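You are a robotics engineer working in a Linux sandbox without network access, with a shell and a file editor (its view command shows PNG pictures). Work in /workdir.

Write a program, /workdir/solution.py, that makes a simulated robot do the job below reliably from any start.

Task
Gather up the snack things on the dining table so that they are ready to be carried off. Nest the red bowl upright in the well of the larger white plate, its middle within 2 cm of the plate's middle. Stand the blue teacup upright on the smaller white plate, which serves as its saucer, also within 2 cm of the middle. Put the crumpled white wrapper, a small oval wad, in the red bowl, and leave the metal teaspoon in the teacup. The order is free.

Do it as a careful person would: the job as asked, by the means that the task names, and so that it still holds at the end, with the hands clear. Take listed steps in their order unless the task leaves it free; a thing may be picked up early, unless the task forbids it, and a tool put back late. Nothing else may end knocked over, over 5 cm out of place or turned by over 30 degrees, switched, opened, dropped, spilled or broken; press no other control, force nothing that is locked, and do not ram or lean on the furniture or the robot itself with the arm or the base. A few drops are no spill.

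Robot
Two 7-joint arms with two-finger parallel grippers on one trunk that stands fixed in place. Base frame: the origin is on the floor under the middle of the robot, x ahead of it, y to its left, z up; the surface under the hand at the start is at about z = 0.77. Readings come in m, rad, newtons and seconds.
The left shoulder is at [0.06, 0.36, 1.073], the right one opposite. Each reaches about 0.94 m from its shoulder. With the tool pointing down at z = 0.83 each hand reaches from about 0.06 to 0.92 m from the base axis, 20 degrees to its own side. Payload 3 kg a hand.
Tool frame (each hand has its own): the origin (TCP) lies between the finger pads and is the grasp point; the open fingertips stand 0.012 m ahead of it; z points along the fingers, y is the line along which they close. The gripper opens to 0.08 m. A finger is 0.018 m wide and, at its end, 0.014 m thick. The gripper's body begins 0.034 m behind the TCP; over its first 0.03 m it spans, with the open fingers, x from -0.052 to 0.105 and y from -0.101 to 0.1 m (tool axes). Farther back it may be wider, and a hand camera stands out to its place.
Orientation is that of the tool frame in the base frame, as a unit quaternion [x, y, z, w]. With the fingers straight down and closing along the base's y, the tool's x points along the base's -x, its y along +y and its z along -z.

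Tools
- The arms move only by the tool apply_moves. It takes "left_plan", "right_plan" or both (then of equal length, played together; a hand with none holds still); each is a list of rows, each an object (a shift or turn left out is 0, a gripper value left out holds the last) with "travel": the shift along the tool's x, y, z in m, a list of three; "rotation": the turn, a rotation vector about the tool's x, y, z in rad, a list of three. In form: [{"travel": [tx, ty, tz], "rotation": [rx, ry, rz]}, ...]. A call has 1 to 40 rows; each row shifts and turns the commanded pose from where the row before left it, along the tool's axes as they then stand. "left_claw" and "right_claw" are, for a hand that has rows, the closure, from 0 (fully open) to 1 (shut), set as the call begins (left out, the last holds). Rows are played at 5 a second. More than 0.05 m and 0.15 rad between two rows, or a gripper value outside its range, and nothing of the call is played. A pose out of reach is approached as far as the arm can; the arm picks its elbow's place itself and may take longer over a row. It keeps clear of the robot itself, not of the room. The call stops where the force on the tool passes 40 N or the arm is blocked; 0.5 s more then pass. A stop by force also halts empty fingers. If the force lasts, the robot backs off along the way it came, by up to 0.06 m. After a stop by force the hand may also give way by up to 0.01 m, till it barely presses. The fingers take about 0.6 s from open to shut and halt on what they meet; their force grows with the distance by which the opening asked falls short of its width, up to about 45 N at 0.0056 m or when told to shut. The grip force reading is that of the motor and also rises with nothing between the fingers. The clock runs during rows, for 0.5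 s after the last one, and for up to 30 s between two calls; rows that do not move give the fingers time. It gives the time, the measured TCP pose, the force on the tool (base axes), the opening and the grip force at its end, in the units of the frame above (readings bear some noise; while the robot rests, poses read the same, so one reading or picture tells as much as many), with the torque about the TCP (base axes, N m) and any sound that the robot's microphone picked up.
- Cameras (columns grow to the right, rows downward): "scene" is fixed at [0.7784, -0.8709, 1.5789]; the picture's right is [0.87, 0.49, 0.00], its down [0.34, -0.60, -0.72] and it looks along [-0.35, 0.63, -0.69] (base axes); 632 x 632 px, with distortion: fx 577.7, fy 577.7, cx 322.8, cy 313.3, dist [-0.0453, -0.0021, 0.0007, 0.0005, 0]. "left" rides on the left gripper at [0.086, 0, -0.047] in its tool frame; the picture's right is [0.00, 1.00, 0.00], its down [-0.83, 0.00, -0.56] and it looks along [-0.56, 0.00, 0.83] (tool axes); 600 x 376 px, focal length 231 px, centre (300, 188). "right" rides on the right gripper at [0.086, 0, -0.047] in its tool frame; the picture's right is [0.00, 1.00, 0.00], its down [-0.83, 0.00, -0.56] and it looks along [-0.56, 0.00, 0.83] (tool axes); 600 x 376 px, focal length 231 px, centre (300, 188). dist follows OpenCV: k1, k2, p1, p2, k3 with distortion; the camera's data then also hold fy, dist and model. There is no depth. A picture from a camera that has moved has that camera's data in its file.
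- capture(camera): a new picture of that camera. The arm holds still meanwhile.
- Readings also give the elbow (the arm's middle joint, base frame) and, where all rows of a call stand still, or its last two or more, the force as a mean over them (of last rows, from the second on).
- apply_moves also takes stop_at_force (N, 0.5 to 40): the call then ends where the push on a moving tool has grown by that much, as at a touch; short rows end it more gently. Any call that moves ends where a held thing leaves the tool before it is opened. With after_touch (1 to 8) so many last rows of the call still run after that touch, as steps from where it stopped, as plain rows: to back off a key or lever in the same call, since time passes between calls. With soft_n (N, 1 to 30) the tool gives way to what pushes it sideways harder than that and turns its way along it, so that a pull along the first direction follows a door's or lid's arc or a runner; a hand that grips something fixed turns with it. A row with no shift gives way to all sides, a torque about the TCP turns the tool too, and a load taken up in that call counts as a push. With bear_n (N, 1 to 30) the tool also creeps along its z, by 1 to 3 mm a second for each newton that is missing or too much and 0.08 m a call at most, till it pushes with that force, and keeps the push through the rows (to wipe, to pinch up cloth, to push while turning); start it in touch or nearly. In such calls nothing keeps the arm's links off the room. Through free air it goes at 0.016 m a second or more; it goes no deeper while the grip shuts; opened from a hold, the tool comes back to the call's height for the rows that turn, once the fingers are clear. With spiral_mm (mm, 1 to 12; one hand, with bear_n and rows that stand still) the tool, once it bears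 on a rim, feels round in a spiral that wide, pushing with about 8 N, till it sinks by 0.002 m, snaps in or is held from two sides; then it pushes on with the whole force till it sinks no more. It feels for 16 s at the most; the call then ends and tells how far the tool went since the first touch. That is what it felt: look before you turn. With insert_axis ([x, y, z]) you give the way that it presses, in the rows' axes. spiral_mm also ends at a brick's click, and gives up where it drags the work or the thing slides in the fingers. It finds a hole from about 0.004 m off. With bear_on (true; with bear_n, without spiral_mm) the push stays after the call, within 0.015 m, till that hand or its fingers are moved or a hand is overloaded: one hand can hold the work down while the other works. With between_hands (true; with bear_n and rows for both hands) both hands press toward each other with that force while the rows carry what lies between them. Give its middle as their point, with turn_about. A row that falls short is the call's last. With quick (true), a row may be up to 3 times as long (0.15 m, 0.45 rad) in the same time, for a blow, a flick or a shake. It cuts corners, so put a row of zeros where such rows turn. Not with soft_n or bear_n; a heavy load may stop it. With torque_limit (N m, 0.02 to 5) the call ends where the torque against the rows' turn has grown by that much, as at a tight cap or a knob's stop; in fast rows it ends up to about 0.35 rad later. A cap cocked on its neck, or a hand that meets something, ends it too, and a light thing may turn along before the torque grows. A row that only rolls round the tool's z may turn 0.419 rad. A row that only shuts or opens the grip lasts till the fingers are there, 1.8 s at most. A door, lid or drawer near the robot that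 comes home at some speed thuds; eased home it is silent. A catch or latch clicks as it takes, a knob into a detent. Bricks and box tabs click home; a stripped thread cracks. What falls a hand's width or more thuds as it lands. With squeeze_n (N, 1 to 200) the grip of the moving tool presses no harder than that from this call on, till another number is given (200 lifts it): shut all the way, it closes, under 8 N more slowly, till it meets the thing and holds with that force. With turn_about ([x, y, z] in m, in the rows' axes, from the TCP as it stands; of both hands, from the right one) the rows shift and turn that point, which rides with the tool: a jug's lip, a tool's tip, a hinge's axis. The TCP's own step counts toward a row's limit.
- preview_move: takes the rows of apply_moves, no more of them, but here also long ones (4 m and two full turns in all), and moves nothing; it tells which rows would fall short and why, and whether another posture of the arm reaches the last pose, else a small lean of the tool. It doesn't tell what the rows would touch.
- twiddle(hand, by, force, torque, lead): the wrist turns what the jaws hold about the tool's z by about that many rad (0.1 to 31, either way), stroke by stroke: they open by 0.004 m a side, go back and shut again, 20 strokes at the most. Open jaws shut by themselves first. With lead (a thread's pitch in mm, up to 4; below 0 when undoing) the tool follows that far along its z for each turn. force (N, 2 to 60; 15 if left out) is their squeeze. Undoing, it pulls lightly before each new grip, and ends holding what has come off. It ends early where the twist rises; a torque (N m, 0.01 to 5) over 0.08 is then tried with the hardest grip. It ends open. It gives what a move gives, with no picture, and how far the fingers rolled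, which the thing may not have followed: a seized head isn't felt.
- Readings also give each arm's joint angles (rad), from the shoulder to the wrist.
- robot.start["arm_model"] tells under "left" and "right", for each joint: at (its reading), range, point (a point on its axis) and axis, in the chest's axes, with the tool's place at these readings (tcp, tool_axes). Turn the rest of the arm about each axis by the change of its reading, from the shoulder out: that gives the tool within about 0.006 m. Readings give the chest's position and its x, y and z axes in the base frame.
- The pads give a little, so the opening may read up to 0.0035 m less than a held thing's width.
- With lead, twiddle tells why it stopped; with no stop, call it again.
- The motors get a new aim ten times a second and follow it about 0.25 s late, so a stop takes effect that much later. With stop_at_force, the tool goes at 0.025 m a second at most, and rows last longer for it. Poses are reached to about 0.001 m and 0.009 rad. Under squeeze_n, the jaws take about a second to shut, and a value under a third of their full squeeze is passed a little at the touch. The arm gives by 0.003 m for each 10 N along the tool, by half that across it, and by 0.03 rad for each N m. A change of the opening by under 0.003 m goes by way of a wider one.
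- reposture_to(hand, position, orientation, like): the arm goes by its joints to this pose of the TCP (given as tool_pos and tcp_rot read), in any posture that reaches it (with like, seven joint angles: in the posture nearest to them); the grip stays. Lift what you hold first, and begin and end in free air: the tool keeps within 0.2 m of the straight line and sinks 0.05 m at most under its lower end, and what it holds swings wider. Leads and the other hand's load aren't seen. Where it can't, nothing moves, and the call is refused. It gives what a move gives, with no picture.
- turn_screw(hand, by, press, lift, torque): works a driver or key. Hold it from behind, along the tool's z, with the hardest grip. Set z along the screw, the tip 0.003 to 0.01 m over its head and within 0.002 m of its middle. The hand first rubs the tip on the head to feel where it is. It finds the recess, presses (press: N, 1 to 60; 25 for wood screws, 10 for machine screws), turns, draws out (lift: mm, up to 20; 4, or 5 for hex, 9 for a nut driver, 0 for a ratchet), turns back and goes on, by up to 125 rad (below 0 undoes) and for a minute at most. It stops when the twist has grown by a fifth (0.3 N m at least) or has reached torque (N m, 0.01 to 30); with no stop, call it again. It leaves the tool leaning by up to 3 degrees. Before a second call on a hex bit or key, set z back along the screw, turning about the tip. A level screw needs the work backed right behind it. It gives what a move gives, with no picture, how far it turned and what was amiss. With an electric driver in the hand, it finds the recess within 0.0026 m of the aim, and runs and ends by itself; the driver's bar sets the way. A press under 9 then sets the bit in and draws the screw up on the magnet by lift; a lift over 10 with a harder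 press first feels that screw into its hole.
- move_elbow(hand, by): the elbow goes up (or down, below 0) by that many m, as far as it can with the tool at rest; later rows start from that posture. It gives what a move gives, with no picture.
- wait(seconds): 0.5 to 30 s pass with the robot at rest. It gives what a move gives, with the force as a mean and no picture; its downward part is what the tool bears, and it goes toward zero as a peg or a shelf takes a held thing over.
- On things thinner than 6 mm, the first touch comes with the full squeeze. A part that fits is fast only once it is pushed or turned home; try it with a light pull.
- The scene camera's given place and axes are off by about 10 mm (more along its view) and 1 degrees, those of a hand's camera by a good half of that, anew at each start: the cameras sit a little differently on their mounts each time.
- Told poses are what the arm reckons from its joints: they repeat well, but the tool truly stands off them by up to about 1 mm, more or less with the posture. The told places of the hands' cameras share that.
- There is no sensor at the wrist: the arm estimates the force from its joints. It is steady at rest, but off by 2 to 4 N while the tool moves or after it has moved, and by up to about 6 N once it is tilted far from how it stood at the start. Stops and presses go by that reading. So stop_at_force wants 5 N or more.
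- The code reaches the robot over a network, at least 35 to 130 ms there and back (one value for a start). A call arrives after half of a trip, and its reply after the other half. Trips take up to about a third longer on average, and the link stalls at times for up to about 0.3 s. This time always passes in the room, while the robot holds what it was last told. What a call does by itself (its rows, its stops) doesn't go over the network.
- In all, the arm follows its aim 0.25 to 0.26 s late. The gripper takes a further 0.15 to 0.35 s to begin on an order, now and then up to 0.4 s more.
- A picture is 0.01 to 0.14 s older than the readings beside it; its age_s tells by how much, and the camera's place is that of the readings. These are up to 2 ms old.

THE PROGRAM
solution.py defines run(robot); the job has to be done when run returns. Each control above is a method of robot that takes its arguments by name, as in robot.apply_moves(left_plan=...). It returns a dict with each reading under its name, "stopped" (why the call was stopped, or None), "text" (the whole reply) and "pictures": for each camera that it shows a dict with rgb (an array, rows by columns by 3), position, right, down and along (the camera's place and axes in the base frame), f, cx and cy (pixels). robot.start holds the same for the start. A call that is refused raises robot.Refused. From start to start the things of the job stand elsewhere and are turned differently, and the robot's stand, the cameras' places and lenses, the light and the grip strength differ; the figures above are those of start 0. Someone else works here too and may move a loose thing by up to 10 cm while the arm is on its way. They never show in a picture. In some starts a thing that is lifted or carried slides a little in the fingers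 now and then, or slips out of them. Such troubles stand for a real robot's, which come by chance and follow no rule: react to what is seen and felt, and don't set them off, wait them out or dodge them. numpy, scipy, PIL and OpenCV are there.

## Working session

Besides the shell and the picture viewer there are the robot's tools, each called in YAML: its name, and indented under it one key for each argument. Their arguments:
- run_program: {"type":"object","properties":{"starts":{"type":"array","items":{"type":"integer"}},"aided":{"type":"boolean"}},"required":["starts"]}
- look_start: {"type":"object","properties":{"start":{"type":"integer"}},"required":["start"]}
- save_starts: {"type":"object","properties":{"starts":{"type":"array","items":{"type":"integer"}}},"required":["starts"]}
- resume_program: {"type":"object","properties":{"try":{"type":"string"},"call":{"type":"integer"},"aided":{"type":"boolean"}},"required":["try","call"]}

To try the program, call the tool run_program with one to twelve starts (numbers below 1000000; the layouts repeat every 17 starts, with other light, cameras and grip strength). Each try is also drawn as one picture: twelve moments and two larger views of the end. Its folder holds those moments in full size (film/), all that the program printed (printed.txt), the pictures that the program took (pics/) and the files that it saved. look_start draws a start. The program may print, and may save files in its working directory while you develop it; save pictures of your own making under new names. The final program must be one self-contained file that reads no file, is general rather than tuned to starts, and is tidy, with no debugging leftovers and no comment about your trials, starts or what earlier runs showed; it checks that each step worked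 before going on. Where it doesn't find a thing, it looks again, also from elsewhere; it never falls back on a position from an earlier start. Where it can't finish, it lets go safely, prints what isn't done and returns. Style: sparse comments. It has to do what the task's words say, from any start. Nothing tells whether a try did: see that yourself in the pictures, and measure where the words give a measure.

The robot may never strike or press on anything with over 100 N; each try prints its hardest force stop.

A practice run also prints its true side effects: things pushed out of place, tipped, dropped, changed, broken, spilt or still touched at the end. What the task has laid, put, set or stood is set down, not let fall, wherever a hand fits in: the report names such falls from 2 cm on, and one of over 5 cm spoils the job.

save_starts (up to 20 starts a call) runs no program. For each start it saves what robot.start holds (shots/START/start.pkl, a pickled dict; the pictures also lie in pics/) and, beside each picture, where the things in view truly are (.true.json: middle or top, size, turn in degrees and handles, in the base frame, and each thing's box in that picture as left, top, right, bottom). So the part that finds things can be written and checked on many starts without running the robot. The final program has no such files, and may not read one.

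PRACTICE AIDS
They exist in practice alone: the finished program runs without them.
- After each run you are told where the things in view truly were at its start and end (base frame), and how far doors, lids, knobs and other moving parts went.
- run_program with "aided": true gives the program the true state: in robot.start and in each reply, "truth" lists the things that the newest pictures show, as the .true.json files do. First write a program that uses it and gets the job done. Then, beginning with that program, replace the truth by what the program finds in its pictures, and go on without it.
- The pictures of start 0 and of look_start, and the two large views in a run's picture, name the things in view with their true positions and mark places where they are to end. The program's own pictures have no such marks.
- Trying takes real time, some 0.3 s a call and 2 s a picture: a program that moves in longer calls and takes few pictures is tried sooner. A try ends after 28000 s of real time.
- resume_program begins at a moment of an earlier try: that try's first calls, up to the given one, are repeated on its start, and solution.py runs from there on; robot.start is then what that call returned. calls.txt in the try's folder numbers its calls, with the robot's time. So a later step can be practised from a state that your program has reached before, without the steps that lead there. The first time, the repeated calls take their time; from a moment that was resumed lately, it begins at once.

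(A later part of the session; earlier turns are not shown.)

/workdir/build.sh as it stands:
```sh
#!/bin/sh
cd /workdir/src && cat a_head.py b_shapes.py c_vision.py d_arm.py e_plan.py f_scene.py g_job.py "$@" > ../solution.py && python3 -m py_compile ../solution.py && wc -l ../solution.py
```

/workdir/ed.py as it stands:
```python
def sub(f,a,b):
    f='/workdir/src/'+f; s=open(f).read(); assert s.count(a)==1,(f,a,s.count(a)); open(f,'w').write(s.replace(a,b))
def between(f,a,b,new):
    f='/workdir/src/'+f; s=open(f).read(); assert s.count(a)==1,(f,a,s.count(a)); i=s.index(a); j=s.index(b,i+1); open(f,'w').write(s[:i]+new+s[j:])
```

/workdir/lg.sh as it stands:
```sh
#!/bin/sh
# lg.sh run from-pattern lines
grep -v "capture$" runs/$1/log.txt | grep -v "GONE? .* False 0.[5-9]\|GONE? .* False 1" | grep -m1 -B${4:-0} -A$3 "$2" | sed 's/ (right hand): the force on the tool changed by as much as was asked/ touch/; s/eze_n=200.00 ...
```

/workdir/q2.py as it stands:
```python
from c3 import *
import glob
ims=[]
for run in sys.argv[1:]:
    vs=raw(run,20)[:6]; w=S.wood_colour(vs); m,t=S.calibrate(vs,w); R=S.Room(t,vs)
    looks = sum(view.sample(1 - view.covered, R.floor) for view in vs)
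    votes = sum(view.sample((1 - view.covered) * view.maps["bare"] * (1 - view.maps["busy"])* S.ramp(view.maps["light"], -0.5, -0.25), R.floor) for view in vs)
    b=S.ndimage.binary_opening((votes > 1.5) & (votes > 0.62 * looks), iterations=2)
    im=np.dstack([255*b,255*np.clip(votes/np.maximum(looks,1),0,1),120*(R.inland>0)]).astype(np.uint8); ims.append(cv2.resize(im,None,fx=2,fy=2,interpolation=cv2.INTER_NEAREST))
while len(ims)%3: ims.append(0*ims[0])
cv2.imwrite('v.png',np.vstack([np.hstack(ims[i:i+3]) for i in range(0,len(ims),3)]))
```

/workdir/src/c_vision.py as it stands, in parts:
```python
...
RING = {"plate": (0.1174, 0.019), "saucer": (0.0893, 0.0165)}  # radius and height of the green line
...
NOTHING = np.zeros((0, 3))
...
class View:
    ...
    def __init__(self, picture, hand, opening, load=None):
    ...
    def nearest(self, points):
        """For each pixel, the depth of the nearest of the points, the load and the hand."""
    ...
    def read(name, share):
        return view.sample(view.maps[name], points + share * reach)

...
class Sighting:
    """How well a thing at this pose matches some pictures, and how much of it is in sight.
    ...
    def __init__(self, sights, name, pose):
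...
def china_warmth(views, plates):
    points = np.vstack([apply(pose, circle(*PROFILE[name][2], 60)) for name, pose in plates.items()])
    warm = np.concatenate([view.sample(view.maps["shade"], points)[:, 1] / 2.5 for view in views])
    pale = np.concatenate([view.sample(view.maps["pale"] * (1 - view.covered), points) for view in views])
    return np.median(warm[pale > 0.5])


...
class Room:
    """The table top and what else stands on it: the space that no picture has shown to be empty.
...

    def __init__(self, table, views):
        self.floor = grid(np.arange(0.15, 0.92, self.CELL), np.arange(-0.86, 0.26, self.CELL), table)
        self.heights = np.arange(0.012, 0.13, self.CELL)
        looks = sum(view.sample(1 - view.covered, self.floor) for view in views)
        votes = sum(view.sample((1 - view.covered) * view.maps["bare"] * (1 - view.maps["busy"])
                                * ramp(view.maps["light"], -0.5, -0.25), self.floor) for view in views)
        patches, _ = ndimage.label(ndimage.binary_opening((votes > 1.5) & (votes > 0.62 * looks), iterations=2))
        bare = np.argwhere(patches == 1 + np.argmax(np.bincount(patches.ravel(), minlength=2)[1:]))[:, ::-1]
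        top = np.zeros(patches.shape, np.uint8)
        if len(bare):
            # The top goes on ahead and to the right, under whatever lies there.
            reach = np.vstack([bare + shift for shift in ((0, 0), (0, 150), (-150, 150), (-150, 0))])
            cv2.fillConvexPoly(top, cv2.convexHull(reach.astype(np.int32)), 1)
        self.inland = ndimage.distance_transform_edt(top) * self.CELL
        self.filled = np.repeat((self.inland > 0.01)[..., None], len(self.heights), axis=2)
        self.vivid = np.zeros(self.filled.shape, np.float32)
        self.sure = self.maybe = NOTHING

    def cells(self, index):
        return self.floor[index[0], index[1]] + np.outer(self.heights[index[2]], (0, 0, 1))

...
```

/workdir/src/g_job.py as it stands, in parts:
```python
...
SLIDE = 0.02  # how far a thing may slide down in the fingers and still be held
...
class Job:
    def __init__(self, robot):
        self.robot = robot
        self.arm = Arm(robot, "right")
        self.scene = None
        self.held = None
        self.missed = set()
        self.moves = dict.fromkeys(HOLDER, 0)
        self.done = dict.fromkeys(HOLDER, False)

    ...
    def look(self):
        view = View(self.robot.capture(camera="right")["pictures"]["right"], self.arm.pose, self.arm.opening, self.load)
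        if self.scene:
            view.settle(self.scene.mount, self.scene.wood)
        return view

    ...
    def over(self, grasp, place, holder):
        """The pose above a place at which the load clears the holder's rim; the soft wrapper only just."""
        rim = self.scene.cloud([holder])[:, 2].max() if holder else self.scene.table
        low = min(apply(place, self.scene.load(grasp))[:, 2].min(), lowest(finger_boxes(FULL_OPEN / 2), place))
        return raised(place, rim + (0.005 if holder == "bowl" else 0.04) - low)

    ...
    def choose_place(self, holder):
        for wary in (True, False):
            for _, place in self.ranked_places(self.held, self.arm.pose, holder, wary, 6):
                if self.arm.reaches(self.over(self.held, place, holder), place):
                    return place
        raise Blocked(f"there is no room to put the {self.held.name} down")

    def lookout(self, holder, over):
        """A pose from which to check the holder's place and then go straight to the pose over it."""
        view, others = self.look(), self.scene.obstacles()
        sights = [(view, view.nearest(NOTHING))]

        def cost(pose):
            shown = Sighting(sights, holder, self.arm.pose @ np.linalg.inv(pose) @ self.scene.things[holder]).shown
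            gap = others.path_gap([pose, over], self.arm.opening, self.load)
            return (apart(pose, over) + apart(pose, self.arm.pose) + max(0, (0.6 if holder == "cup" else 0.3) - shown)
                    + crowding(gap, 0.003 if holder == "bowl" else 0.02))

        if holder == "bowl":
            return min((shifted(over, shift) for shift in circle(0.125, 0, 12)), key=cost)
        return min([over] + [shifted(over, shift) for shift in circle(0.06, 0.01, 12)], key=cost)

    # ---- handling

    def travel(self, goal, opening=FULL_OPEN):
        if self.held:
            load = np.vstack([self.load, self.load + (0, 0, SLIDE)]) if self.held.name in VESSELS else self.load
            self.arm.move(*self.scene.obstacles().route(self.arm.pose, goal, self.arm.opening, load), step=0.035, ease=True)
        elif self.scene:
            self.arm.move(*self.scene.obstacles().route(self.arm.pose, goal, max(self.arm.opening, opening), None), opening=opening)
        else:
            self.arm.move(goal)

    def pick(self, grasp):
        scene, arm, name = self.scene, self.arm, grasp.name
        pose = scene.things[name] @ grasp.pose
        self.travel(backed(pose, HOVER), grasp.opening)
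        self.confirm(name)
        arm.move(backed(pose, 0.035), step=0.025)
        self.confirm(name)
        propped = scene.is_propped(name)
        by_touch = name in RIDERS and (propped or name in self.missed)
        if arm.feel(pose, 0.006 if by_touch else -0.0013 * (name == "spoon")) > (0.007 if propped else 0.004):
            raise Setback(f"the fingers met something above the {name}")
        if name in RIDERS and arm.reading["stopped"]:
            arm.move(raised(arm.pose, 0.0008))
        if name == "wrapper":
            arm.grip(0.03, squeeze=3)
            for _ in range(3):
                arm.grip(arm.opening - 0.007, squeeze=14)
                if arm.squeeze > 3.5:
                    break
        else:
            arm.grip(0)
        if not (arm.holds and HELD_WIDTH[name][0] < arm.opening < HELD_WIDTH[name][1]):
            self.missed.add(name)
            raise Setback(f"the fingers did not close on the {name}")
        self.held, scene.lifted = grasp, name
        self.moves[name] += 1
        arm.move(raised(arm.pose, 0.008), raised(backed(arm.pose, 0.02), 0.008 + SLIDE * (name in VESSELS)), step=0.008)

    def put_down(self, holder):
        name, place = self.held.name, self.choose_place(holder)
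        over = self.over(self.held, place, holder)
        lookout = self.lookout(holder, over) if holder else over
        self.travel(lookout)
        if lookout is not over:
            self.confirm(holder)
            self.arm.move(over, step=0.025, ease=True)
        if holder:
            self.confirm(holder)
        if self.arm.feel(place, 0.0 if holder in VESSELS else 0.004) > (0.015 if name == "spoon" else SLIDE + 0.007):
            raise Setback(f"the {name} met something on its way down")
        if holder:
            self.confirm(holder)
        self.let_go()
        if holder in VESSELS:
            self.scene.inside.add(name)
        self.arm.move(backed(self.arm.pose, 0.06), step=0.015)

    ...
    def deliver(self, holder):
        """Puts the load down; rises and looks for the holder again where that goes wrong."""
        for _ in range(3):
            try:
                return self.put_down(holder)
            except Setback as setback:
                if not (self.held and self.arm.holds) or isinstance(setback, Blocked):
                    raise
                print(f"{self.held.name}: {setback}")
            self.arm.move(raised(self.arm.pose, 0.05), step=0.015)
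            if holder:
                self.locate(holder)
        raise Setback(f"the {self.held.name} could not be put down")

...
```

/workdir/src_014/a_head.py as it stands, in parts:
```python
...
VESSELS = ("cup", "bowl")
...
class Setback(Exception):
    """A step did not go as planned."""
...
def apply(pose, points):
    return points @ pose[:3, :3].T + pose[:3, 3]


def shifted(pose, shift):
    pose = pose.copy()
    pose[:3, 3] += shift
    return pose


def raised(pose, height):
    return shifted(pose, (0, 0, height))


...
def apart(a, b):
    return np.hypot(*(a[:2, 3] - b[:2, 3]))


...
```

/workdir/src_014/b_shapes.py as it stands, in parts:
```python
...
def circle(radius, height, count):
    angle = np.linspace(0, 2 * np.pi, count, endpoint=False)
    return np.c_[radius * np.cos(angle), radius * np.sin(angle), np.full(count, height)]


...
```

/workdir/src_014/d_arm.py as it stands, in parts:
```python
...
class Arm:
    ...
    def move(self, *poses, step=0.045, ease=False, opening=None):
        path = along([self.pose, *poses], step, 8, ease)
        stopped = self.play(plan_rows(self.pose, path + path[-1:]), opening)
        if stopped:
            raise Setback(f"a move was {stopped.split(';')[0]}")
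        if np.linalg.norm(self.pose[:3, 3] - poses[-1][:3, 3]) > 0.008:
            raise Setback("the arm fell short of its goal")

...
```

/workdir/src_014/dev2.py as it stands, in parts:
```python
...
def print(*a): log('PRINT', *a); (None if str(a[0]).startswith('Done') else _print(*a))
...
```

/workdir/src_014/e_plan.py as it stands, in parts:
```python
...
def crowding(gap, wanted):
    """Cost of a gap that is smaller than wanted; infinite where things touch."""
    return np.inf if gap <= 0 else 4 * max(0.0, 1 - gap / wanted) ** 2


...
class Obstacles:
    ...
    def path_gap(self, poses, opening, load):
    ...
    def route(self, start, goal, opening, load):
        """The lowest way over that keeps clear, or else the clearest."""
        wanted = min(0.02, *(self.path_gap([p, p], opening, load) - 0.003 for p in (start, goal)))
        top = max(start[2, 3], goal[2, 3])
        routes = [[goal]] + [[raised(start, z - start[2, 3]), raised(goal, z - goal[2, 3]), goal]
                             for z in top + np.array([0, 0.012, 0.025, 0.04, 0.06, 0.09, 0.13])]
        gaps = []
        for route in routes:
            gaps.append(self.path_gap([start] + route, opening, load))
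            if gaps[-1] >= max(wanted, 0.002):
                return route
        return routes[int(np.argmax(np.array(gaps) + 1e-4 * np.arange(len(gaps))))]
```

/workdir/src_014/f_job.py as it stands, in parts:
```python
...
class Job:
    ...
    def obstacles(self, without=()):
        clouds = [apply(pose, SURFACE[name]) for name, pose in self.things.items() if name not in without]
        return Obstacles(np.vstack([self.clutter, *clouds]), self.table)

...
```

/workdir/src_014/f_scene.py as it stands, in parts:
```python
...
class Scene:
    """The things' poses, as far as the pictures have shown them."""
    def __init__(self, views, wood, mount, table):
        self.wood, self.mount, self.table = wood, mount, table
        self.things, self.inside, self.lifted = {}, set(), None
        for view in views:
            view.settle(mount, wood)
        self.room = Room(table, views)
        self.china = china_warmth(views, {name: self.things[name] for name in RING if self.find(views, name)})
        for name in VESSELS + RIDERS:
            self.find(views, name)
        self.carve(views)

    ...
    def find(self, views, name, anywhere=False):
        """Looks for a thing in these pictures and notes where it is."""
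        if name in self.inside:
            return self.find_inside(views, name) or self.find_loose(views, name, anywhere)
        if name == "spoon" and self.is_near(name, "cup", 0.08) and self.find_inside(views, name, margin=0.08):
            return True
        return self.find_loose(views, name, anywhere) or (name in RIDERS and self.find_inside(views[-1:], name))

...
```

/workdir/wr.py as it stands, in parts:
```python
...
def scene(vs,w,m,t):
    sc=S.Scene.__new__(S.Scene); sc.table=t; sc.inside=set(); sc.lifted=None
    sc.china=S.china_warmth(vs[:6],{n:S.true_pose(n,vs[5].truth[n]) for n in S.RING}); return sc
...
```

View /workdir/v.png

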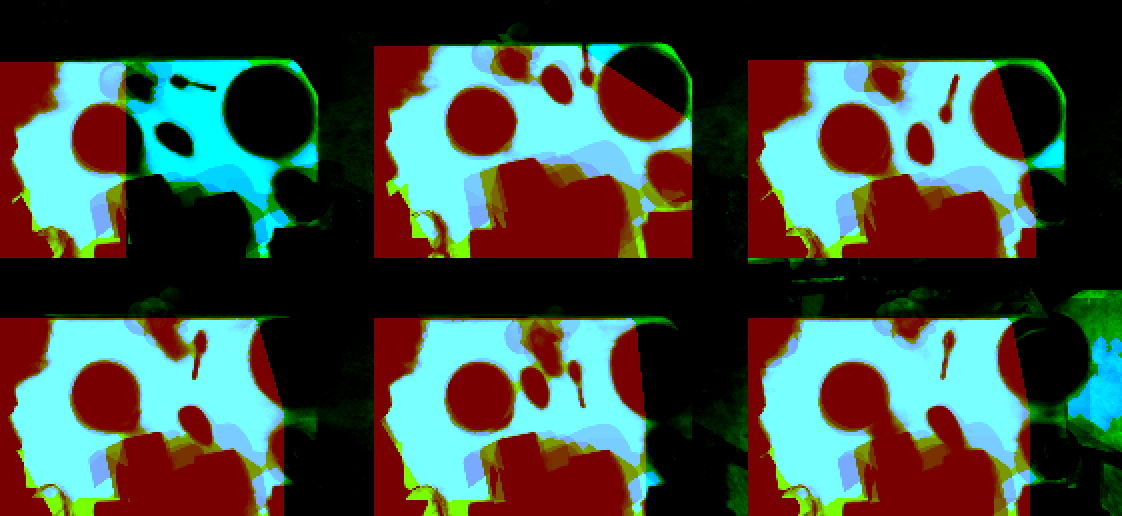

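```bash
cd /workdir; python3 - <<'E'
from ed import *
sub('c_vision.py','''    def __init__(self, table, views):
''','''    def __init__(self, table, views, plates):
''')
between('c_vision.py','''        bare = np.argwhere(patches == 1 +''','''        self.filled = np.repeat''','''        around = [apply(pose, circle(0.13 if name == "saucer" else 0.06, 0, 24)) for name, pose in plates.items()]
        anchor = self.hull(((np.vstack(around) - self.floor[0, 0]) / self.CELL)[:, :2])
        bare = np.argwhere(anchor | (patches > 0) & np.isin(patches, patches[anchor]))
        # The top goes on ahead and to the right, under whatever lies there.
        top = self.hull(np.vstack([bare + shift for shift in ((0, 0), (150, 0), (150, -150), (0, -150))]))
        self.inland = ndimage.distance_transform_edt(top) * self.CELL
''')
sub('c_vision.py','''    def cells(self, index):
''','''    def hull(self, indices):
        inside = np.zeros(self.floor.shape[:2], np.uint8)
        return cv2.fillConvexPoly(inside, cv2.convexHull(indices[:, ::-1].astype(np.int32)), 1) > 0

    def cells(self, index):
''')
sub('f_scene.py','''        self.room = Room(table, views)
        self.china = china_warmth(views, {name: self.things[name] for name in RING if self.find(views, name)})
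''','''        plates = {name: self.things[name] for name in RING if self.find(views, name)}
        self.room, self.china = Room(table, views, plates), china_warmth(views, plates)
''')
sub('e_plan.py','np.argmax(np.array(gaps) + 1e-4','np.argmax(np.maximum(gaps, 0) + 1e-4')
E
./build.sh dev2.py
python3 - <<'E'
import re
s=open('/workdir/q2.py').read().replace("R=S.Room(t,vs)","S.SPY=type('R',(),{'truth':{}}); sc=S.Scene(vs,w,m,t); R=sc.room; print(run,len(R.sure),len(R.maybe),list(sc.things))")
open('/workdir/q2.py','w').write(s)
E
python3 q2.py 016_start33 016_start31 016_start29 016_start20 014_start66 014_start54
```

```text
1505 ../solution.py
016_start33 1943 5270 ['plate', 'saucer', 'cup', 'bowl', 'wrapper', 'spoon']
016_start31 2277 6366 ['plate', 'saucer', 'cup', 'bowl', 'wrapper', 'spoon']
016_start29 1935 5395 ['plate', 'saucer', 'cup', 'bowl', 'wrapper', 'spoon']
016_start20 1903 5146 ['plate', 'saucer', 'cup', 'bowl', 'wrapper', 'spoon']
014_start66 1769 4867 ['plate', 'saucer', 'cup', 'bowl', 'wrapper', 'spoon']
014_start54 2066 5225 ['plate', 'saucer', 'cup', 'bowl', 'wrapper', 'spoon']
```

View /workdir/v.png

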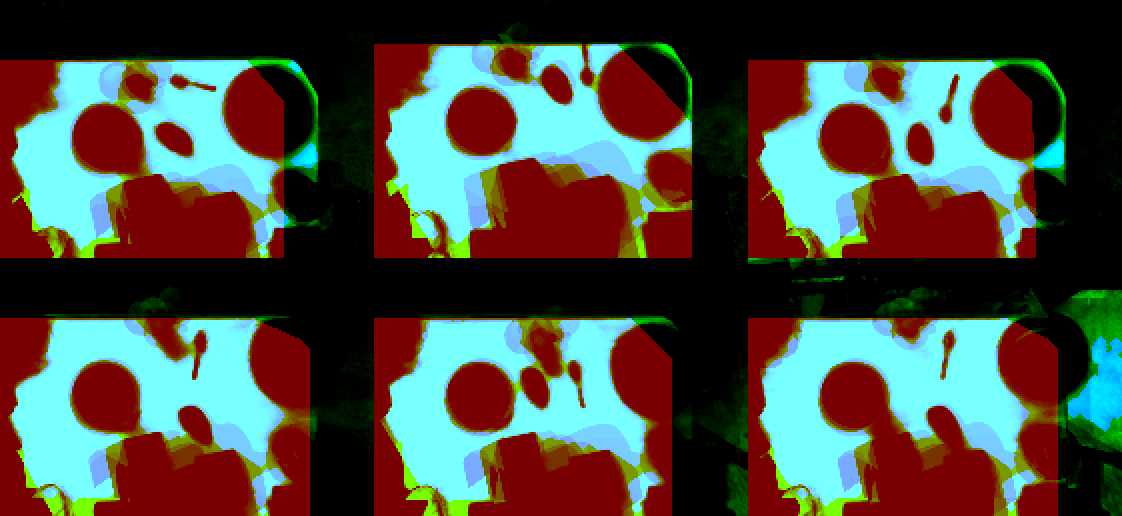

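```bash
cd /workdir; ./lg.sh 016_start23 "DROP spoon" 62 | cut -c1-150 | grep -v "GONE? .* False" | sed -n '5,60p'
```

```text
   FIND spoon 1 True ['0.48/1.0', '0.27/1.0', '0.22/0.8', '0.23/0.9', '0.49/1.0'] [ 0.54  -0.479  0.775] -168 4 err 3.9 yaw 2 tilt 13 0.9s
145 220.7 r 14 _claw=0.00 [0.5383, -0.4361, 0.9854] w 0.0796 0.0 F [-0.1, 0.0, 0.2]    
   FIND spoon 2 True ['0.45/2.0', '0.45/2.0', '0.21/1.6', '0.22/1.6', '0.45/2.0'] [ 0.546 -0.477  0.77 ] -168 0 err 1.8 yaw 2 tilt 13 2.8s
   PLACED? spoon False 119.2
   GRASP spoon cup True None 0.2s
   GRASP spoon None True ([-0.01, 0.0, 0.012, 205.0, 0.0, 0.0], 1.0, [0.56, -0.48, 0.78, 37.04, 0.0, 0.0]) 1.0s
148 229.3 r 18 _claw=0.53 [0.5561, -0.4753, 0.8674] w 0.0375 0.1 F [0.3, -2.2, 0.3]    
150 230.8 r 4  [0.5549, -0.4746, 0.817] w 0.0375 0.1 F [0.6, 0.6, 0.4]    
152 234.2 r 13 force=6.00 [0.5556, -0.4756, 0.7832] w 0.0375 0.0 F [0.7, 0.0, -0.2]    
153 236.1 r 3 _claw=1.00 [0.5556, -0.4755, 0.7835] w 0.0018 39.9 F [-0.4, 0.1, 2.0]    
154 237.8 r 6  [0.5548, -0.4757, 0.8107] w 0.0018 40.2 F [0.6, -0.5, -0.3] rel[13, 3, 3] tilt 88   
   PLACE None [0.47, -0.378, 0.782, 12.039, 0.0, 0.0] 0.1s
156 240.3 r 7  [0.4699, -0.3783, 0.8219] w 0.0018 40.3 F [0.2, -1.3, 0.0] rel[12, 3, 3] tilt 87   
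157 244.8 r 23 force=6.00 [0.4704, -0.3776, 0.783] w 0.0018 39.9 F [-0.2, -0.2, 0.8] rel[12, 3, 3] tilt 87 row 19 touch  
158 246.3 r 3 _claw=0.75 [0.4703, -0.3775, 0.783] w 0.02 0.2 F [0.0, -0.4, 0.5]    
159 248.0 r 5  [0.4699, -0.3782, 0.8429] w 0.02 0.1 F [-0.1, -0.2, -1.4]    
161 249.7 r 5 _claw=0.00 [0.4638, -0.3791, 0.9666] w 0.0796 0.1 F [0.2, 0.1, -0.2]    
   FIND spoon 1 False ['0.23/0.6', '0.22/0.6', '0.18/0.7', '0.17/0.6', '0.14/1.0'] 0.6s
   FIND cup 1 True ['0.71/1.0', '0.14/0.8', '0.12/0.9', '0.11/0.8', '0.75/0.9'] [ 0.52  -0.616  0.775] 81 0 err 1.6 yaw 5 tilt 0 0.7s
   NESTED spoon 0.24/0.5
164 255.4 r 17 _claw=0.00 [0.4798, -0.4182, 0.9819] w 0.0796 0.0 F [0.0, -0.2, -0.9]    
   FIND spoon 2 True ['0.71/2.0', '0.35/1.9', '0.18/2.0', '0.14/1.1', '0.17/2.0'] [ 0.458 -0.373  0.77 ] 164 0 err 1.2 yaw -1 tilt 18 1.6s
   GONE? saucer True 0.10/0.42 shift 7.1 err 25.1 yaw -3 tilt 0 z 1.053
   FIND saucer 1 False ['0.16/0.7', '0.15/0.6', '0.08/0.8', '0.08/0.8', '0.29/0.4'] 0.2s
   PLACED? spoon False 251.4
   GRASP spoon cup True ([-0.032, 0.0, 0.013, 0.0, 10.0, 0.0], 0.5, [0.49, -0.38, 0.78, 163.72, 10.0, 0.0]) 0.3s
167 260.0 r 7 _claw=0.62 [0.4744, -0.3773, 0.8659] w 0.0301 0.2 F [-0.8, -1.2, 0.6]    
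169 261.4 r 3  [0.4837, -0.3802, 0.8182] w 0.0301 0.1 F [-0.2, -1.2, 0.4]    
171 264.8 r 13 force=6.00 [0.4886, -0.3815, 0.7838] w 0.0301 0.0 F [0.1, -0.8, -0.6]    
172 266.4 r 3 _claw=1.00 [0.4896, -0.3805, 0.7889] w 0.0014 39.7 F [-0.2, -0.7, 11.3]    
173 268.2 r 6  [0.4854, -0.3811, 0.8119] w 0.0014 39.8 F [0.4, -0.8, -0.2] rel[-33, 3, 2] tilt 92   
   PLACE cup [0.559, -0.656, 0.863, 135.0, 50.0, 0.0] 0.0s
176 271.9 r 13  [0.5603, -0.595, 0.954] w 0.0014 39.9 F [-1.4, -1.7, -0.9] rel[-33, 3, 4] tilt 97   
178 273.7 r 5  [0.5585, -0.656, 0.9447] w 0.0014 40.2 F [-0.9, -0.8, -1.4] rel[-33, 3, 4] tilt 98   
180 277.1 r 27 force=6.00 [0.5601, -0.6559, 0.9001] w 0.0014 40.5 F [-1.0, -2.9, 0.5] rel[-34, 3, 4] tilt 98   
PRINT spoon: the spoon met something on its way down
181 278.7 r 5  [0.5597, -0.6568, 0.9505] w 0.0014 40.1 F [-0.2, -1.8, -0.8] rel[-34, 3, 4] tilt 98   
183 281.2 r 9  [0.5186, -0.6088, 0.9955] w 0.0014 40.2 F [-0.8, -1.6, -0.8] rel[-33, 3, 3] tilt 93   
   FIND cup 1 True ['0.24/1.0', '0.13/1.0', '0.13/1.0', '0.10/1.0', '0.79/0.7'] [ 0.521 -0.613  0.775] 81 0 err 2.6 yaw 5 tilt 0 0.4s
   GONE? saucer True 0.11/0.79 shift 8.8 err 25.1 yaw -3 tilt 0 z 1.081
   FIND saucer 1 True ['0.93/0.8', '0.93/0.8', '0.93/0.8', '0.14/0.8', '0.93/0.8'] [ 0.517 -0.614  0.77 ] 0 0 err 1.1 yaw -3 tilt 0 0.3s
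   PLACE cup [0.549, -0.661, 0.863, 120.0, 50.0, 0.0] 0.0s
187 284.4 r 7  [0.5484, -0.6013, 0.9545] w 0.0014 39.9 F [-1.0, -1.7, -0.4] rel[-33, 4, 4] tilt 98   
189 286.2 r 5  [0.5483, -0.6614, 0.9451] w 0.0014 40.2 F [-0.5, -2.6, -0.5] rel[-33, 3, 4] tilt 98   
191 292.3 r 27 force=6.00 [0.5485, -0.6626, 0.8623] w 0.0014 40.2 F [-1.3, -2.1, -0.5] rel[-34, 3, 4] tilt 98   
193 293.9 r 3 _claw=0.76 [0.5485, -0.6627, 0.8623] w 0.0193 0.0 F [-0.8, -2.4, -0.8]    
194 295.5 r 5  [0.5259, -0.6223, 0.9001] w 0.0193 0.0 F [-1.0, -1.7, -1.3]    
196 297.2 r 5 _claw=0.00 [0.5348, -0.6404, 1.024] w 0.0798 0.1 F [-0.2, -1.0, -0.8]    
   FIND cup 1 True ['0.33/0.8', '0.18/1.0', '0.15/1.0', '0.14/1.0', '0.86/1.0'] [ 0.522 -0.614  0.775] 81 0 err 2.9 yaw 5 tilt 0 0.3s
   NESTED spoon 0.50/1.0
   PLACED? spoon True 41.4
199 299.4 r 3 _claw=0.00 [0.5211, -0.6069, 0.9963] w 0.0798 0.0 F [0.2, -1.0, -0.2]    
   FIND cup 1 True ['0.23/1.0', '0.21/1.0', '0.16/1.0', '0.13/1.0', '0.91/1.0'] [ 0.521 -0.614  0.775] 75 0 err 1.8 yaw -1 tilt 0 0.4s
   FIND saucer 1 True ['0.94/0.9', '0.94/0.9', '0.16/0.8', '0.16/0.8', '0.94/0.9'] [ 0.517 -0.614  0.77 ] 0 0 err 1.3 yaw -3 tilt 0 0.3s
   PLACED? cup True 3.3
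202 303.9 r 14 _claw=0.00 [0.3617, -0.0676, 0.9923] w 0.0798 0.1 F [-0.4, -1.8, -0.5]    
```

```bash
cd /workdir; for d in runs/016_*; do echo -n "${d:9} "; grep -A1 "_claw=1.00" $d/log.txt | grep -v "^--" | paste - - | grep -v "rel\[[-0-9]*, -*[345][0-9]," | sed -E 's/.*_claw=1.00 \[[^ ]* [^ ]* 0.([0-9]*)\] w ([0-9.]*) .* w ([0-9.]*) .*(rel.*tilt [0-9]*).*/z\1 \2 \3 \4;/' | tr '\n' ' ' | cut -c1-220; echo; done; ./lg.sh 016_start19 "GRASP wrapper" 14 | grep -v "GONE? .* False" | cut -c1-190;  ./lg.sh 016_start31 "DROP wrapper" 40 | grep "FIND\|NESTED\|PRINT\|GONE" | cut -c1-150
```

```text
start19 z7848 0.0065 0.0065 rel[25, 0, 15] tilt 0; z7838 0.007 0.007 rel[27, 0, 8] tilt 176; 

start20 134 218.1 r 3 eze_n=200.00 _claw=1.00 [0.5074, -0.0658, 0.8682] w 0.0 23.0 F [-0.4, 0.9, -0.6] rel[20, 17, 70] tilt 26   	PRINT DROP wrapper 0.09 z7843 0.0065 0.0065 rel[22, 2, 18] tilt 1; 233 398.3 r 3 eze_n=200.00 _cla

start23 78 121.5 r 3 eze_n=200.00 _claw=1.00 [0.4791, -0.1477, 0.8689] w 0.0 30.0 F [0.6, -0.6, -0.2] rel[-43, -14, 84] tilt 0   	PRINT DROP wrapper 0.138 z785 0.006 0.006 rel[14, 0, 4] tilt 0; z7833 0.0067 0.0067 rel[29, 0, 8] 

start24 78 118.6 r 3 eze_n=200.00 _claw=1.00 [0.5367, -0.1986, 0.8689] w 0.0 30.0 F [1.0, -0.7, -1.1] rel[-6, -75, 86] tilt 151   	PRINT DROP wrapper 0.136 z7849 0.0066 0.0066 rel[25, 0, 14] tilt 0; z7866 0.0036 0.0017 rel[2, -3

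start29 
start30 79 131.6 r 3 eze_n=200.00 _claw=1.00 [0.4791, -0.0771, 0.8681] w 0.0 26.9 F [-1.2, -0.5, 1.0] rel[-4, -10, 75] tilt 149   	PRINT DROP wrapper 0.065 z7823 0.0067 0.0067 rel[-28, 0, 5] tilt 0; 304 552.5 r 3 eze_n=200.00 _c

start31 79 126.2 r 3 eze_n=200.00 _claw=1.00 [0.4221, -0.1331, 0.8682] w 0.0 17.8 F [0.6, 0.2, 0.6] rel[-19, -28, 72] tilt 158   	PRINT DROP wrapper 0.066 z7835 0.0071 0.0071 rel[-34, 0, 0] tilt 2; 282 480.0 r 3 eze_n=200.00 _cl

start33 z8198 0.0047 0.0046 rel[-6, 26, 22] tilt 3; 80 125.6 r 3 eze_n=200.00 _claw=1.00 [0.4989, -0.1481, 0.8634] w 0.0 22.4 F [-0.1, 0.6, 1.4] rel[-30, -7, 71] tilt 145   	PRINT DROP wrapper 0.082 z7849 0.0066 0.0066 rel[25, 0

   GRASP wrapper bowl True None 0.7s
   GRASP wrapper None True ([0.0, 0.0, 0.016, -20.0, -17.0, 0.0], 3.6, [0.6, -0.36, 0.78, 33.83, -17.0, 0.0]) 4.0s
67 105.3 r 16 _claw=0.00 [0.5833, -0.3742, 0.8666] w 0.0801 0.0 F [-0.5, 2.3, 0.8]    
69 106.8 r 4  [0.5954, -0.366, 0.8184] w 0.0801 0.0 F [-1.6, 1.0, 1.1]    
71 110.8 r 16 force=6.00 [0.6049, -0.3614, 0.7847] w 0.0801 0.0 F [-1.7, 1.3, 0.2]    
72 113.7 r 3 eze_n=3.00 _claw=0.62 [0.6049, -0.3614, 0.7849] w 0.0558 2.1 F [-1.8, 0.1, -1.0]    
73 115.5 r 3 eze_n=14.00 _claw=0.39 [0.6049, -0.3614, 0.7849] w 0.0491 6.2 F [-2.1, 0.3, -0.3]    
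74 117.3 r 6  [0.6006, -0.3646, 0.8119] w 0.0491 5.6 F [-1.0, 3.2, -3.4] rel[-5, 0, 1] tilt 1   
   PLACE None [0.56, -0.34, 0.785, 33.832, -17.0, 0.0] 0.1s
76 118.9 r 4  [0.5594, -0.3402, 0.8252] w 0.0491 6.3 F [-1.8, 0.9, -1.4] rel[-6, 0, 1] tilt 1   
77 123.0 r 23 force=6.00 [0.5604, -0.3396, 0.7848] w 0.0491 6.0 F [-1.5, 2.0, 0.6] rel[-5, 0, 0] tilt 1 row 18 touch  
78 124.5 r 3 _claw=0.21 [0.5604, -0.3396, 0.7848] w 0.0631 0.1 F [-2.1, 2.4, -0.2]    
79 126.3 r 6  [0.5458, -0.3496, 0.8421] w 0.0631 0.1 F [-2.4, 2.2, -0.4]    
81 128.4 r 7 _claw=0.00 [0.5648, -0.3373, 0.9728] w 0.0801 0.0 F [-2.2, 0.4, -0.6]    
   FIND wrapper 1 True ['0.94/1.0', '0.94/1.0', '0.90/1.0', '0.20/1.0', '0.94/1.0'] [ 0.565 -0.336  0.769] 45 0 err 1.4 yaw 5 tilt 0 0.4s
PRINT DROP wrapper 0.066
PRINT wrapper: dropped on purpose
   FIND wrapper 1 True ['0.47/0.7', '0.37/0.8', '0.23/1.0', '0.23/1.0', '0.50/0.7'] [ 0.449 -0.151  0.785] 46 20 err 4.4 yaw -176 tilt 158 0.9s
   FIND wrapper 2 False ['0.34/1.7', '0.33/1.5', '0.26/2.0', '0.31/1.8', '0.40/1.6'] 1.7s
   FIND bowl 1 True ['0.79/0.9', '0.78/0.9', '0.79/0.9', '0.12/0.9', '0.78/0.9'] [ 0.429 -0.068  0.774] 0 0 err 2.7 yaw -0 tilt 0 0.4s
   NESTED wrapper 0.09/0.7
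   FIND wrapper 1 False ['0.43/0.7', '0.32/1.0', '0.27/1.0', '0.25/1.0', '0.42/0.7'] 0.9s
   FIND bowl 1 True ['0.79/0.9', '0.78/0.9', '0.79/0.9', '0.12/0.9', '0.78/0.9'] [ 0.429 -0.068  0.774] 0 0 err 2.7 yaw -0 tilt 0 0.4s
   NESTED wrapper 0.09/0.7
   FIND wrapper 2 False ['0.36/1.5', '0.37/1.5', '0.31/2.0', '0.30/2.0', '0.35/1.6'] 1.8s
   FIND bowl 1 True ['0.85/1.0', '0.85/1.0', '0.85/1.0', '0.85/1.0', '0.85/1.0'] [ 0.429 -0.068  0.774] 0 0 err 1.8 yaw -0 tilt 0 0.4s
   NESTED wrapper 0.07/1.0
   FIND wrapper 1 False ['0.33/0.8', '0.30/1.0', '0.31/0.8', '0.26/1.0', '0.34/0.8'] 0.9s
   FIND bowl 1 True ['0.85/1.0', '0.85/1.0', '0.85/1.0', '0.85/1.0', '0.85/1.0'] [ 0.429 -0.068  0.774] 0 0 err 1.8 yaw -0 tilt 0 0.4s
   NESTED wrapper 0.07/1.0
   FIND wrapper 2 False ['0.31/1.6', '0.27/2.0', '0.27/2.0', '0.28/1.5', '0.31/1.6'] 1.9s
   FIND bowl 1 True ['0.71/1.0', '0.71/1.0', '0.71/1.0', '0.71/1.0', '0.70/1.0'] [ 0.428 -0.068  0.774] 0 0 err 2.7 yaw -0 tilt 0 0.4s
   NESTED wrapper 0.07/0.9
   FIND wrapper 1 False ['0.26/1.0', '0.16/0.7', '0.14/0.7', '0.13/0.8', '0.28/0.8'] 0.6s
   FIND bowl 1 True ['0.71/1.0', '0.71/1.0', '0.71/1.0', '0.71/1.0', '0.70/1.0'] [ 0.428 -0.068  0.774] 0 0 err 2.7 yaw -0 tilt 0 0.4s
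   NESTED wrapper 0.07/0.9
   FIND wrapper 1 False ['0.57/0.6', '0.53/0.7', '0.46/1.0', '0.39/0.9', '0.00/0.0'] 0.4s
   FIND bowl 1 False ['0.00/0.0'] 0.1s
   FIND wrapper 1 True ['0.54/1.0', '0.48/0.8', '0.54/1.0', '0.47/1.0', '0.51/0.9'] [ 0.442 -0.154  0.785] 50 20 err 11.6 yaw -172 tilt 158 0.7s
   FIND wrapper 1 False ['0.44/0.7', '0.32/1.0', '0.28/1.0', '0.25/1.0', '0.42/0.7'] 1.0s
   FIND bowl 1 True ['0.78/0.9', '0.78/0.9', '0.79/0.9', '0.12/0.9', '0.78/0.9'] [ 0.429 -0.068  0.774] 0 0 err 2.5 yaw -0 tilt 0 0.4s
   NESTED wrapper 0.10/0.6
   FIND wrapper 2 False ['0.30/2.0', '0.35/1.4', '0.35/1.4', '0.30/2.0', '0.32/1.7'] 1.5s
   FIND bowl 1 True ['0.72/1.0', '0.72/1.0', '0.71/1.0', '0.71/1.0', '0.71/1.0'] [ 0.428 -0.068  0.774] 0 0 err 2.8 yaw -0 tilt 0 0.4s
   NESTED wrapper 0.06/0.7
   FIND wrapper 1 False ['0.30/0.8', '0.29/1.0', '0.25/0.8', '0.25/0.8', '0.33/0.7'] 0.9s
```

```bash
cd /workdir; python3 - <<'E'
from ed import *
G='g_job.py'
sub(G,'''        self.held = None
        self.missed''','''        self.held, self.sag = None, 0.0
        self.missed''')
sub(G,'''rim + (0.005 if holder == "bowl" else 0.04) - low)''','''rim + (0.005 + self.sag if holder == "bowl" else 0.04) - low)''')
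between(G,'''        view, others = self.look(), self.scene.obstacles()
''','''    # ---- handling''','''        view, by_bowl = self.look(), holder == "bowl"
        sights = [(view, view.nearest(NOTHING))]
        wanted = [(self.scene.obstacles(), 0.003 if by_bowl else 0.02), (self.scene.obstacles([holder]), 0.02)]

        def cost(pose):
            shown = Sighting(sights, holder, self.arm.pose @ np.linalg.inv(pose) @ self.scene.things[holder]).shown
            tightness = sum(crowding(others.path_gap([pose, over], self.arm.opening, self.load), gap) for others, gap in wanted)
            return (apart(pose, over) + apart(pose, self.arm.pose) + max(0, (0.6 if holder == "cup" else 0.3) - shown)
                    + tightness + (by_bowl and pose is over))

        ring = circle(0.125, 0, 12) if by_bowl else circle(0.06, 0.01, 12)
        return min([over] + [shifted(over, shift) for shift in ring], key=cost)

''')
sub(G,'''            load = np.vstack([self.load, self.load + (0, 0, SLIDE)]) if self.held.name in VESSELS else self.load
''','''            load = np.vstack([self.load, self.load + (0, 0, self.sag)])
''')
sub(G,'''        self.held, scene.lifted = grasp, name
''','''        self.held, self.sag, scene.lifted = grasp, SLIDE * (name in VESSELS), name
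''')
sub(G,'''0.008 + SLIDE * (name in VESSELS)), step=0.008)''','''0.008 + self.sag), step=0.008)''')
sub(G,'''    def put_down(self, holder):
        name, place = self.held.name, self.choose_place(holder)
''','''    def put_down(self, holder):
        if not self.arm.holds:
            raise Setback(f"the {self.held.name} has slipped out")
        name, place = self.held.name, self.choose_place(holder)
''')
sub(G,'''            self.arm.move(raised(self.arm.pose, 0.05), step=0.015)
''','''            self.sag = SLIDE
            self.arm.move(raised(self.arm.pose, 0.05), step=0.015)
''')
E
./build.sh dev2.py; python3 - <<'E'
import re
s=open('/workdir/smoke.py').read()
print(s.count('Job'))
E
timeout 500 python3 smoke.py 2>&1 | grep -v "GRASP wrapper bowl True (" | cut -c1-130 | head -40
```

```text
1508 ../solution.py
1
1 scene 15.8s 1946 5339
2 scene 16.3s 1799 5386
5 scene 16.1s 1777 5150
7 scene 15.3s 2193 4471
8 scene 15.4s 2331 6300
9 scene 15.6s 1745 5492
10 scene 15.6s 1928 5271
11 scene 15.1s 1934 5212
14 scene 15.4s 2259 6272
15 scene 15.9s 1768 4866
```

run_program:
  starts: [1068,1038,1031,1048,1070,1034,1069,1014,29]
  aided: true

```text
start 1068: the program ran to its end; ended at 186 s after 138 calls; force stops 2, the hardest at 40 N; side effects: none; picture: runs/021_start1068/film.png
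truly, at the start (base frame, m): stoneware bowl middle [0.66, 0.0, 0.801], turned 0.0 degrees; dinner plate middle [0.43, -0.07, 0.782], turned 0.0 degrees; teacup middle [0.34, -0.438, 0.801], turned 90.0 degrees; dessert plate middle [0.51, -0.54, 0.78], turned 0.0 degrees; crumpled wrapper middle [0.403, -0.315, 0.785], turned -153.0 degrees; teaspoon middle [0.334, -0.23, 0.777], turned 1.0 degrees; card file box middle [0.709, -0.419, 0.812], turned 12.0 degrees; padded mailer middle [0.763, -0.309, 0.871], turned 25.0 degrees
truly, at the end (base frame, m): stoneware bowl middle [0.429, -0.071, 0.806], turned -1.0 degrees; dinner plate middle [0.43, -0.07, 0.782], turned 0.0 degrees; teacup middle [0.516, -0.534, 0.806], turned 69.0 degrees; dessert plate middle [0.51, -0.54, 0.78], turned 0.0 degrees; crumpled wrapper middle [0.429, -0.069, 0.81], turned -152.0 degrees; teaspoon middle [0.479, -0.545, 0.83], turned -1.0 degrees; padded mailer middle [0.763, -0.309, 0.871], turned 25.0 degrees; card file box middle [0.709, -0.419, 0.812], turned 12.0 degrees
spoon: a move was stopped in row 1 (right hand): the force on the tool passed its limit at 40 N (the readings are from after the stop)

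start 1038: the program ran to its end; ended at 186 s after 130 calls; force stops 0; side effects: none; picture: runs/021_start1038/film.png
truly, at the start (base frame, m): stoneware bowl middle [0.71, 0.0, 0.801], turned 0.0 degrees; dinner plate middle [0.48, -0.07, 0.782], turned 0.0 degrees; teacup middle [0.37, -0.438, 0.801], turned 90.0 degrees; dessert plate middle [0.56, -0.54, 0.78], turned 0.0 degrees; crumpled wrapper middle [0.464, -0.263, 0.785], turned -170.0 degrees; teaspoon middle [0.38, -0.29, 0.777], turned 90.0 degrees; glasses case middle [0.35, -0.812, 0.839], turned 19.0 degrees
truly, at the end (base frame, m): stoneware bowl middle [0.479, -0.069, 0.806], turned 5.0 degrees; dinner plate middle [0.48, -0.07, 0.782], turned 0.0 degrees; teacup middle [0.566, -0.533, 0.806], turned 73.0 degrees; dessert plate middle [0.56, -0.54, 0.78], turned 0.0 degrees; crumpled wrapper middle [0.482, -0.065, 0.811], turned 176.0 degrees; teaspoon middle [0.563, -0.577, 0.831], turned 89.0 degrees
bowl: the bowl is not where it was

start 1031: the program ran to its end; ended at 173 s after 124 calls; force stops 0; side effects: none; picture: runs/021_start1031/film.png
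truly, at the start (base frame, m): stoneware bowl middle [0.71, 0.0, 0.801], turned 0.0 degrees; dinner plate middle [0.444, -0.026, 0.782], turned 24.0 degrees; teacup middle [0.39, -0.438, 0.801], turned 90.0 degrees; dessert plate middle [0.56, -0.54, 0.78], turned 0.0 degrees; crumpled wrapper middle [0.496, -0.304, 0.785], turned 43.0 degrees; teaspoon middle [0.38, -0.29, 0.777], turned 90.0 degrees
truly, at the end (base frame, m): stoneware bowl middle [0.442, -0.023, 0.806], turned 3.0 degrees; dinner plate middle [0.444, -0.026, 0.782], turned 24.0 degrees; teacup middle [0.558, -0.537, 0.806], turned 76.0 degrees; dessert plate middle [0.56, -0.54, 0.78], turned 0.0 degrees; crumpled wrapper middle [0.443, -0.026, 0.81], turned 36.0 degrees; teaspoon middle [0.554, -0.584, 0.831], turned 90.0 degrees

start 1048: the program ran to its end; ended at 203 s after 147 calls; force stops 0; side effects: none; picture: runs/021_start1048/film.png
truly, at the start (base frame, m): stoneware bowl middle [0.71, 0.0, 0.801], turned 0.0 degrees; dinner plate middle [0.444, -0.026, 0.782], turned 24.0 degrees; teacup middle [0.39, -0.438, 0.801], turned 90.0 degrees; dessert plate middle [0.56, -0.54, 0.78], turned 0.0 degrees; crumpled wrapper middle [0.496, -0.304, 0.785], turned 43.0 degrees; teaspoon middle [0.38, -0.29, 0.777], turned 90.0 degrees; glasses case middle [0.35, -0.812, 0.839], turned 19.0 degrees; file folder middle [0.329, -0.853, 0.812], turned 12.0 degrees; holiday card box middle [0.814, -0.202, 0.814], turned 12.0 degrees
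truly, at the end (base frame, m): stoneware bowl middle [0.443, -0.019, 0.806], turned 11.0 degrees; dinner plate middle [0.444, -0.026, 0.782], turned 24.0 degrees; teacup middle [0.559, -0.537, 0.806], turned 77.0 degrees; dessert plate middle [0.56, -0.54, 0.78], turned 0.0 degrees; crumpled wrapper middle [0.445, -0.022, 0.811], turned 42.0 degrees; teaspoon middle [0.556, -0.585, 0.832], turned 89.0 degrees

start 1070: the program ran to its end; ended at 176 s after 125 calls; force stops 0; side effects: none; picture: runs/021_start1070/film.png
truly, at the start (base frame, m): stoneware bowl middle [0.71, 0.0, 0.801], turned 0.0 degrees; dinner plate middle [0.48, -0.07, 0.782], turned 0.0 degrees; teacup middle [0.408, -0.435, 0.801], turned 90.0 degrees; dessert plate middle [0.56, -0.54, 0.78], turned 0.0 degrees; crumpled wrapper middle [0.56, -0.344, 0.785], turned 54.0 degrees; teaspoon middle [0.403, -0.284, 0.777], turned -101.0 degrees; glasses case middle [0.35, -0.812, 0.839], turned 19.0 degrees
truly, at the end (base frame, m): stoneware bowl middle [0.481, -0.071, 0.806], turned -1.0 degrees; dinner plate middle [0.48, -0.07, 0.782], turned 0.0 degrees; teacup middle [0.557, -0.536, 0.806], turned 94.0 degrees; dessert plate middle [0.56, -0.54, 0.78], turned 0.0 degrees; crumpled wrapper middle [0.484, -0.074, 0.81], turned 62.0 degrees; teaspoon middle [0.566, -0.518, 0.829], turned -106.0 degrees

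start 1034: the program ran to its end; ended at 329 s after 226 calls; force stops 0; side effects: none; picture: runs/021_start1034/film.png
truly, at the start (base frame, m): stoneware bowl middle [0.66, 0.0, 0.801], turned 0.0 degrees; dinner plate middle [0.43, -0.07, 0.782], turned 0.0 degrees; teacup middle [0.34, -0.438, 0.801], turned 90.0 degrees; dessert plate middle [0.51, -0.54, 0.78], turned 0.0 degrees; crumpled wrapper middle [0.403, -0.315, 0.785], turned -153.0 degrees; teaspoon middle [0.334, -0.23, 0.777], turned 1.0 degrees; holiday card box middle [0.764, -0.202, 0.814], turned 12.0 degrees; padded mailer middle [0.763, -0.309, 0.871], turned 25.0 degrees; glasses case middle [0.3, -0.812, 0.839], turned 19.0 degrees
truly, at the end (base frame, m): stoneware bowl middle [0.427, -0.069, 0.806], turned 6.0 degrees; dinner plate middle [0.43, -0.069, 0.782], turned 0.0 degrees; teacup middle [0.516, -0.536, 0.806], turned 71.0 degrees; dessert plate middle [0.51, -0.54, 0.78], turned 0.0 degrees; crumpled wrapper middle [0.428, -0.063, 0.811], turned 173.0 degrees; teaspoon middle [0.48, -0.545, 0.83], turned -1.0 degrees; padded mailer middle [0.763, -0.309, 0.871], turned 25.0 degrees; card file box middle [0.709, -0.419, 0.812], turned 12.0 degrees
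wrapper: a move was stopped in row 5 (right hand): the held thing left the tool

start 1069: the program ran to its end; ended at 180 s after 124 calls; force stops 0; side effects: none; picture: runs/021_start1069/film.png
truly, at the start (base frame, m): stoneware bowl middle [0.71, 0.0, 0.801], turned 0.0 degrees; dinner plate middle [0.478, -0.03, 0.782], turned -179.0 degrees; teacup middle [0.398, -0.353, 0.801], turned 90.0 degrees; dessert plate middle [0.56, -0.54, 0.78], turned 0.0 degrees; crumpled wrapper middle [0.529, -0.379, 0.785], turned -158.0 degrees; teaspoon middle [0.527, -0.252, 0.777], turned -166.0 degrees
truly, at the end (base frame, m): stoneware bowl middle [0.478, -0.027, 0.806], turned 4.0 degrees; dinner plate middle [0.478, -0.03, 0.782], turned -179.0 degrees; teacup middle [0.564, -0.534, 0.806], turned 76.0 degrees; dessert plate middle [0.56, -0.54, 0.78], turned 0.0 degrees; crumpled wrapper middle [0.479, -0.021, 0.811], turned -150.0 degrees; teaspoon middle [0.585, -0.57, 0.831], turned 134.0 degrees

start 1014: the program ran to its end; ended at 176 s after 126 calls; force stops 0; side effects: none; picture: runs/021_start1014/film.png
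truly, at the start (base frame, m): stoneware bowl middle [0.71, 0.0, 0.801], turned 0.0 degrees; dinner plate middle [0.444, -0.026, 0.782], turned 24.0 degrees; teacup middle [0.39, -0.438, 0.801], turned 90.0 degrees; dessert plate middle [0.56, -0.54, 0.78], turned 0.0 degrees; crumpled wrapper middle [0.496, -0.304, 0.785], turned 43.0 degrees; teaspoon middle [0.38, -0.29, 0.777], turned 90.0 degrees
truly, at the end (base frame, m): stoneware bowl middle [0.448, -0.027, 0.806], turned -5.0 degrees; dinner plate middle [0.444, -0.026, 0.782], turned 24.0 degrees; teacup middle [0.559, -0.537, 0.806], turned 75.0 degrees; dessert plate middle [0.56, -0.54, 0.78], turned 0.0 degrees; crumpled wrapper middle [0.45, -0.03, 0.814], turned 45.0 degrees; teaspoon middle [0.554, -0.58, 0.829], turned 89.0 degrees

start 29: the program ran to its end; ended at 179 s after 125 calls; force stops 0; side effects: none; picture: runs/021_start29/film.png
truly, at the start (base frame, m): stoneware bowl middle [0.71, 0.0, 0.801], turned 0.0 degrees; dinner plate middle [0.48, -0.07, 0.782], turned 0.0 degrees; teacup middle [0.39, -0.438, 0.801], turned 90.0 degrees; dessert plate middle [0.56, -0.54, 0.78], turned 0.0 degrees; crumpled wrapper middle [0.574, -0.349, 0.785], turned 0.0 degrees; teaspoon middle [0.443, -0.257, 0.777], turned -19.0 degrees; card file box middle [0.759, -0.419, 0.812], turned 12.0 degrees; padded mailer middle [0.813, -0.309, 0.871], turned 25.0 degrees; holiday card box middle [0.814, -0.202, 0.814], turned 12.0 degrees
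truly, at the end (base frame, m): stoneware bowl middle [0.476, -0.066, 0.806], turned 8.0 degrees; dinner plate middle [0.48, -0.07, 0.782], turned 0.0 degrees; teacup middle [0.565, -0.535, 0.806], turned 74.0 degrees; dessert plate middle [0.56, -0.54, 0.78], turned 0.0 degrees; crumpled wrapper middle [0.475, -0.069, 0.81], turned 1.0 degrees; teaspoon middle [0.53, -0.538, 0.83], turned -15.0 degrees
```

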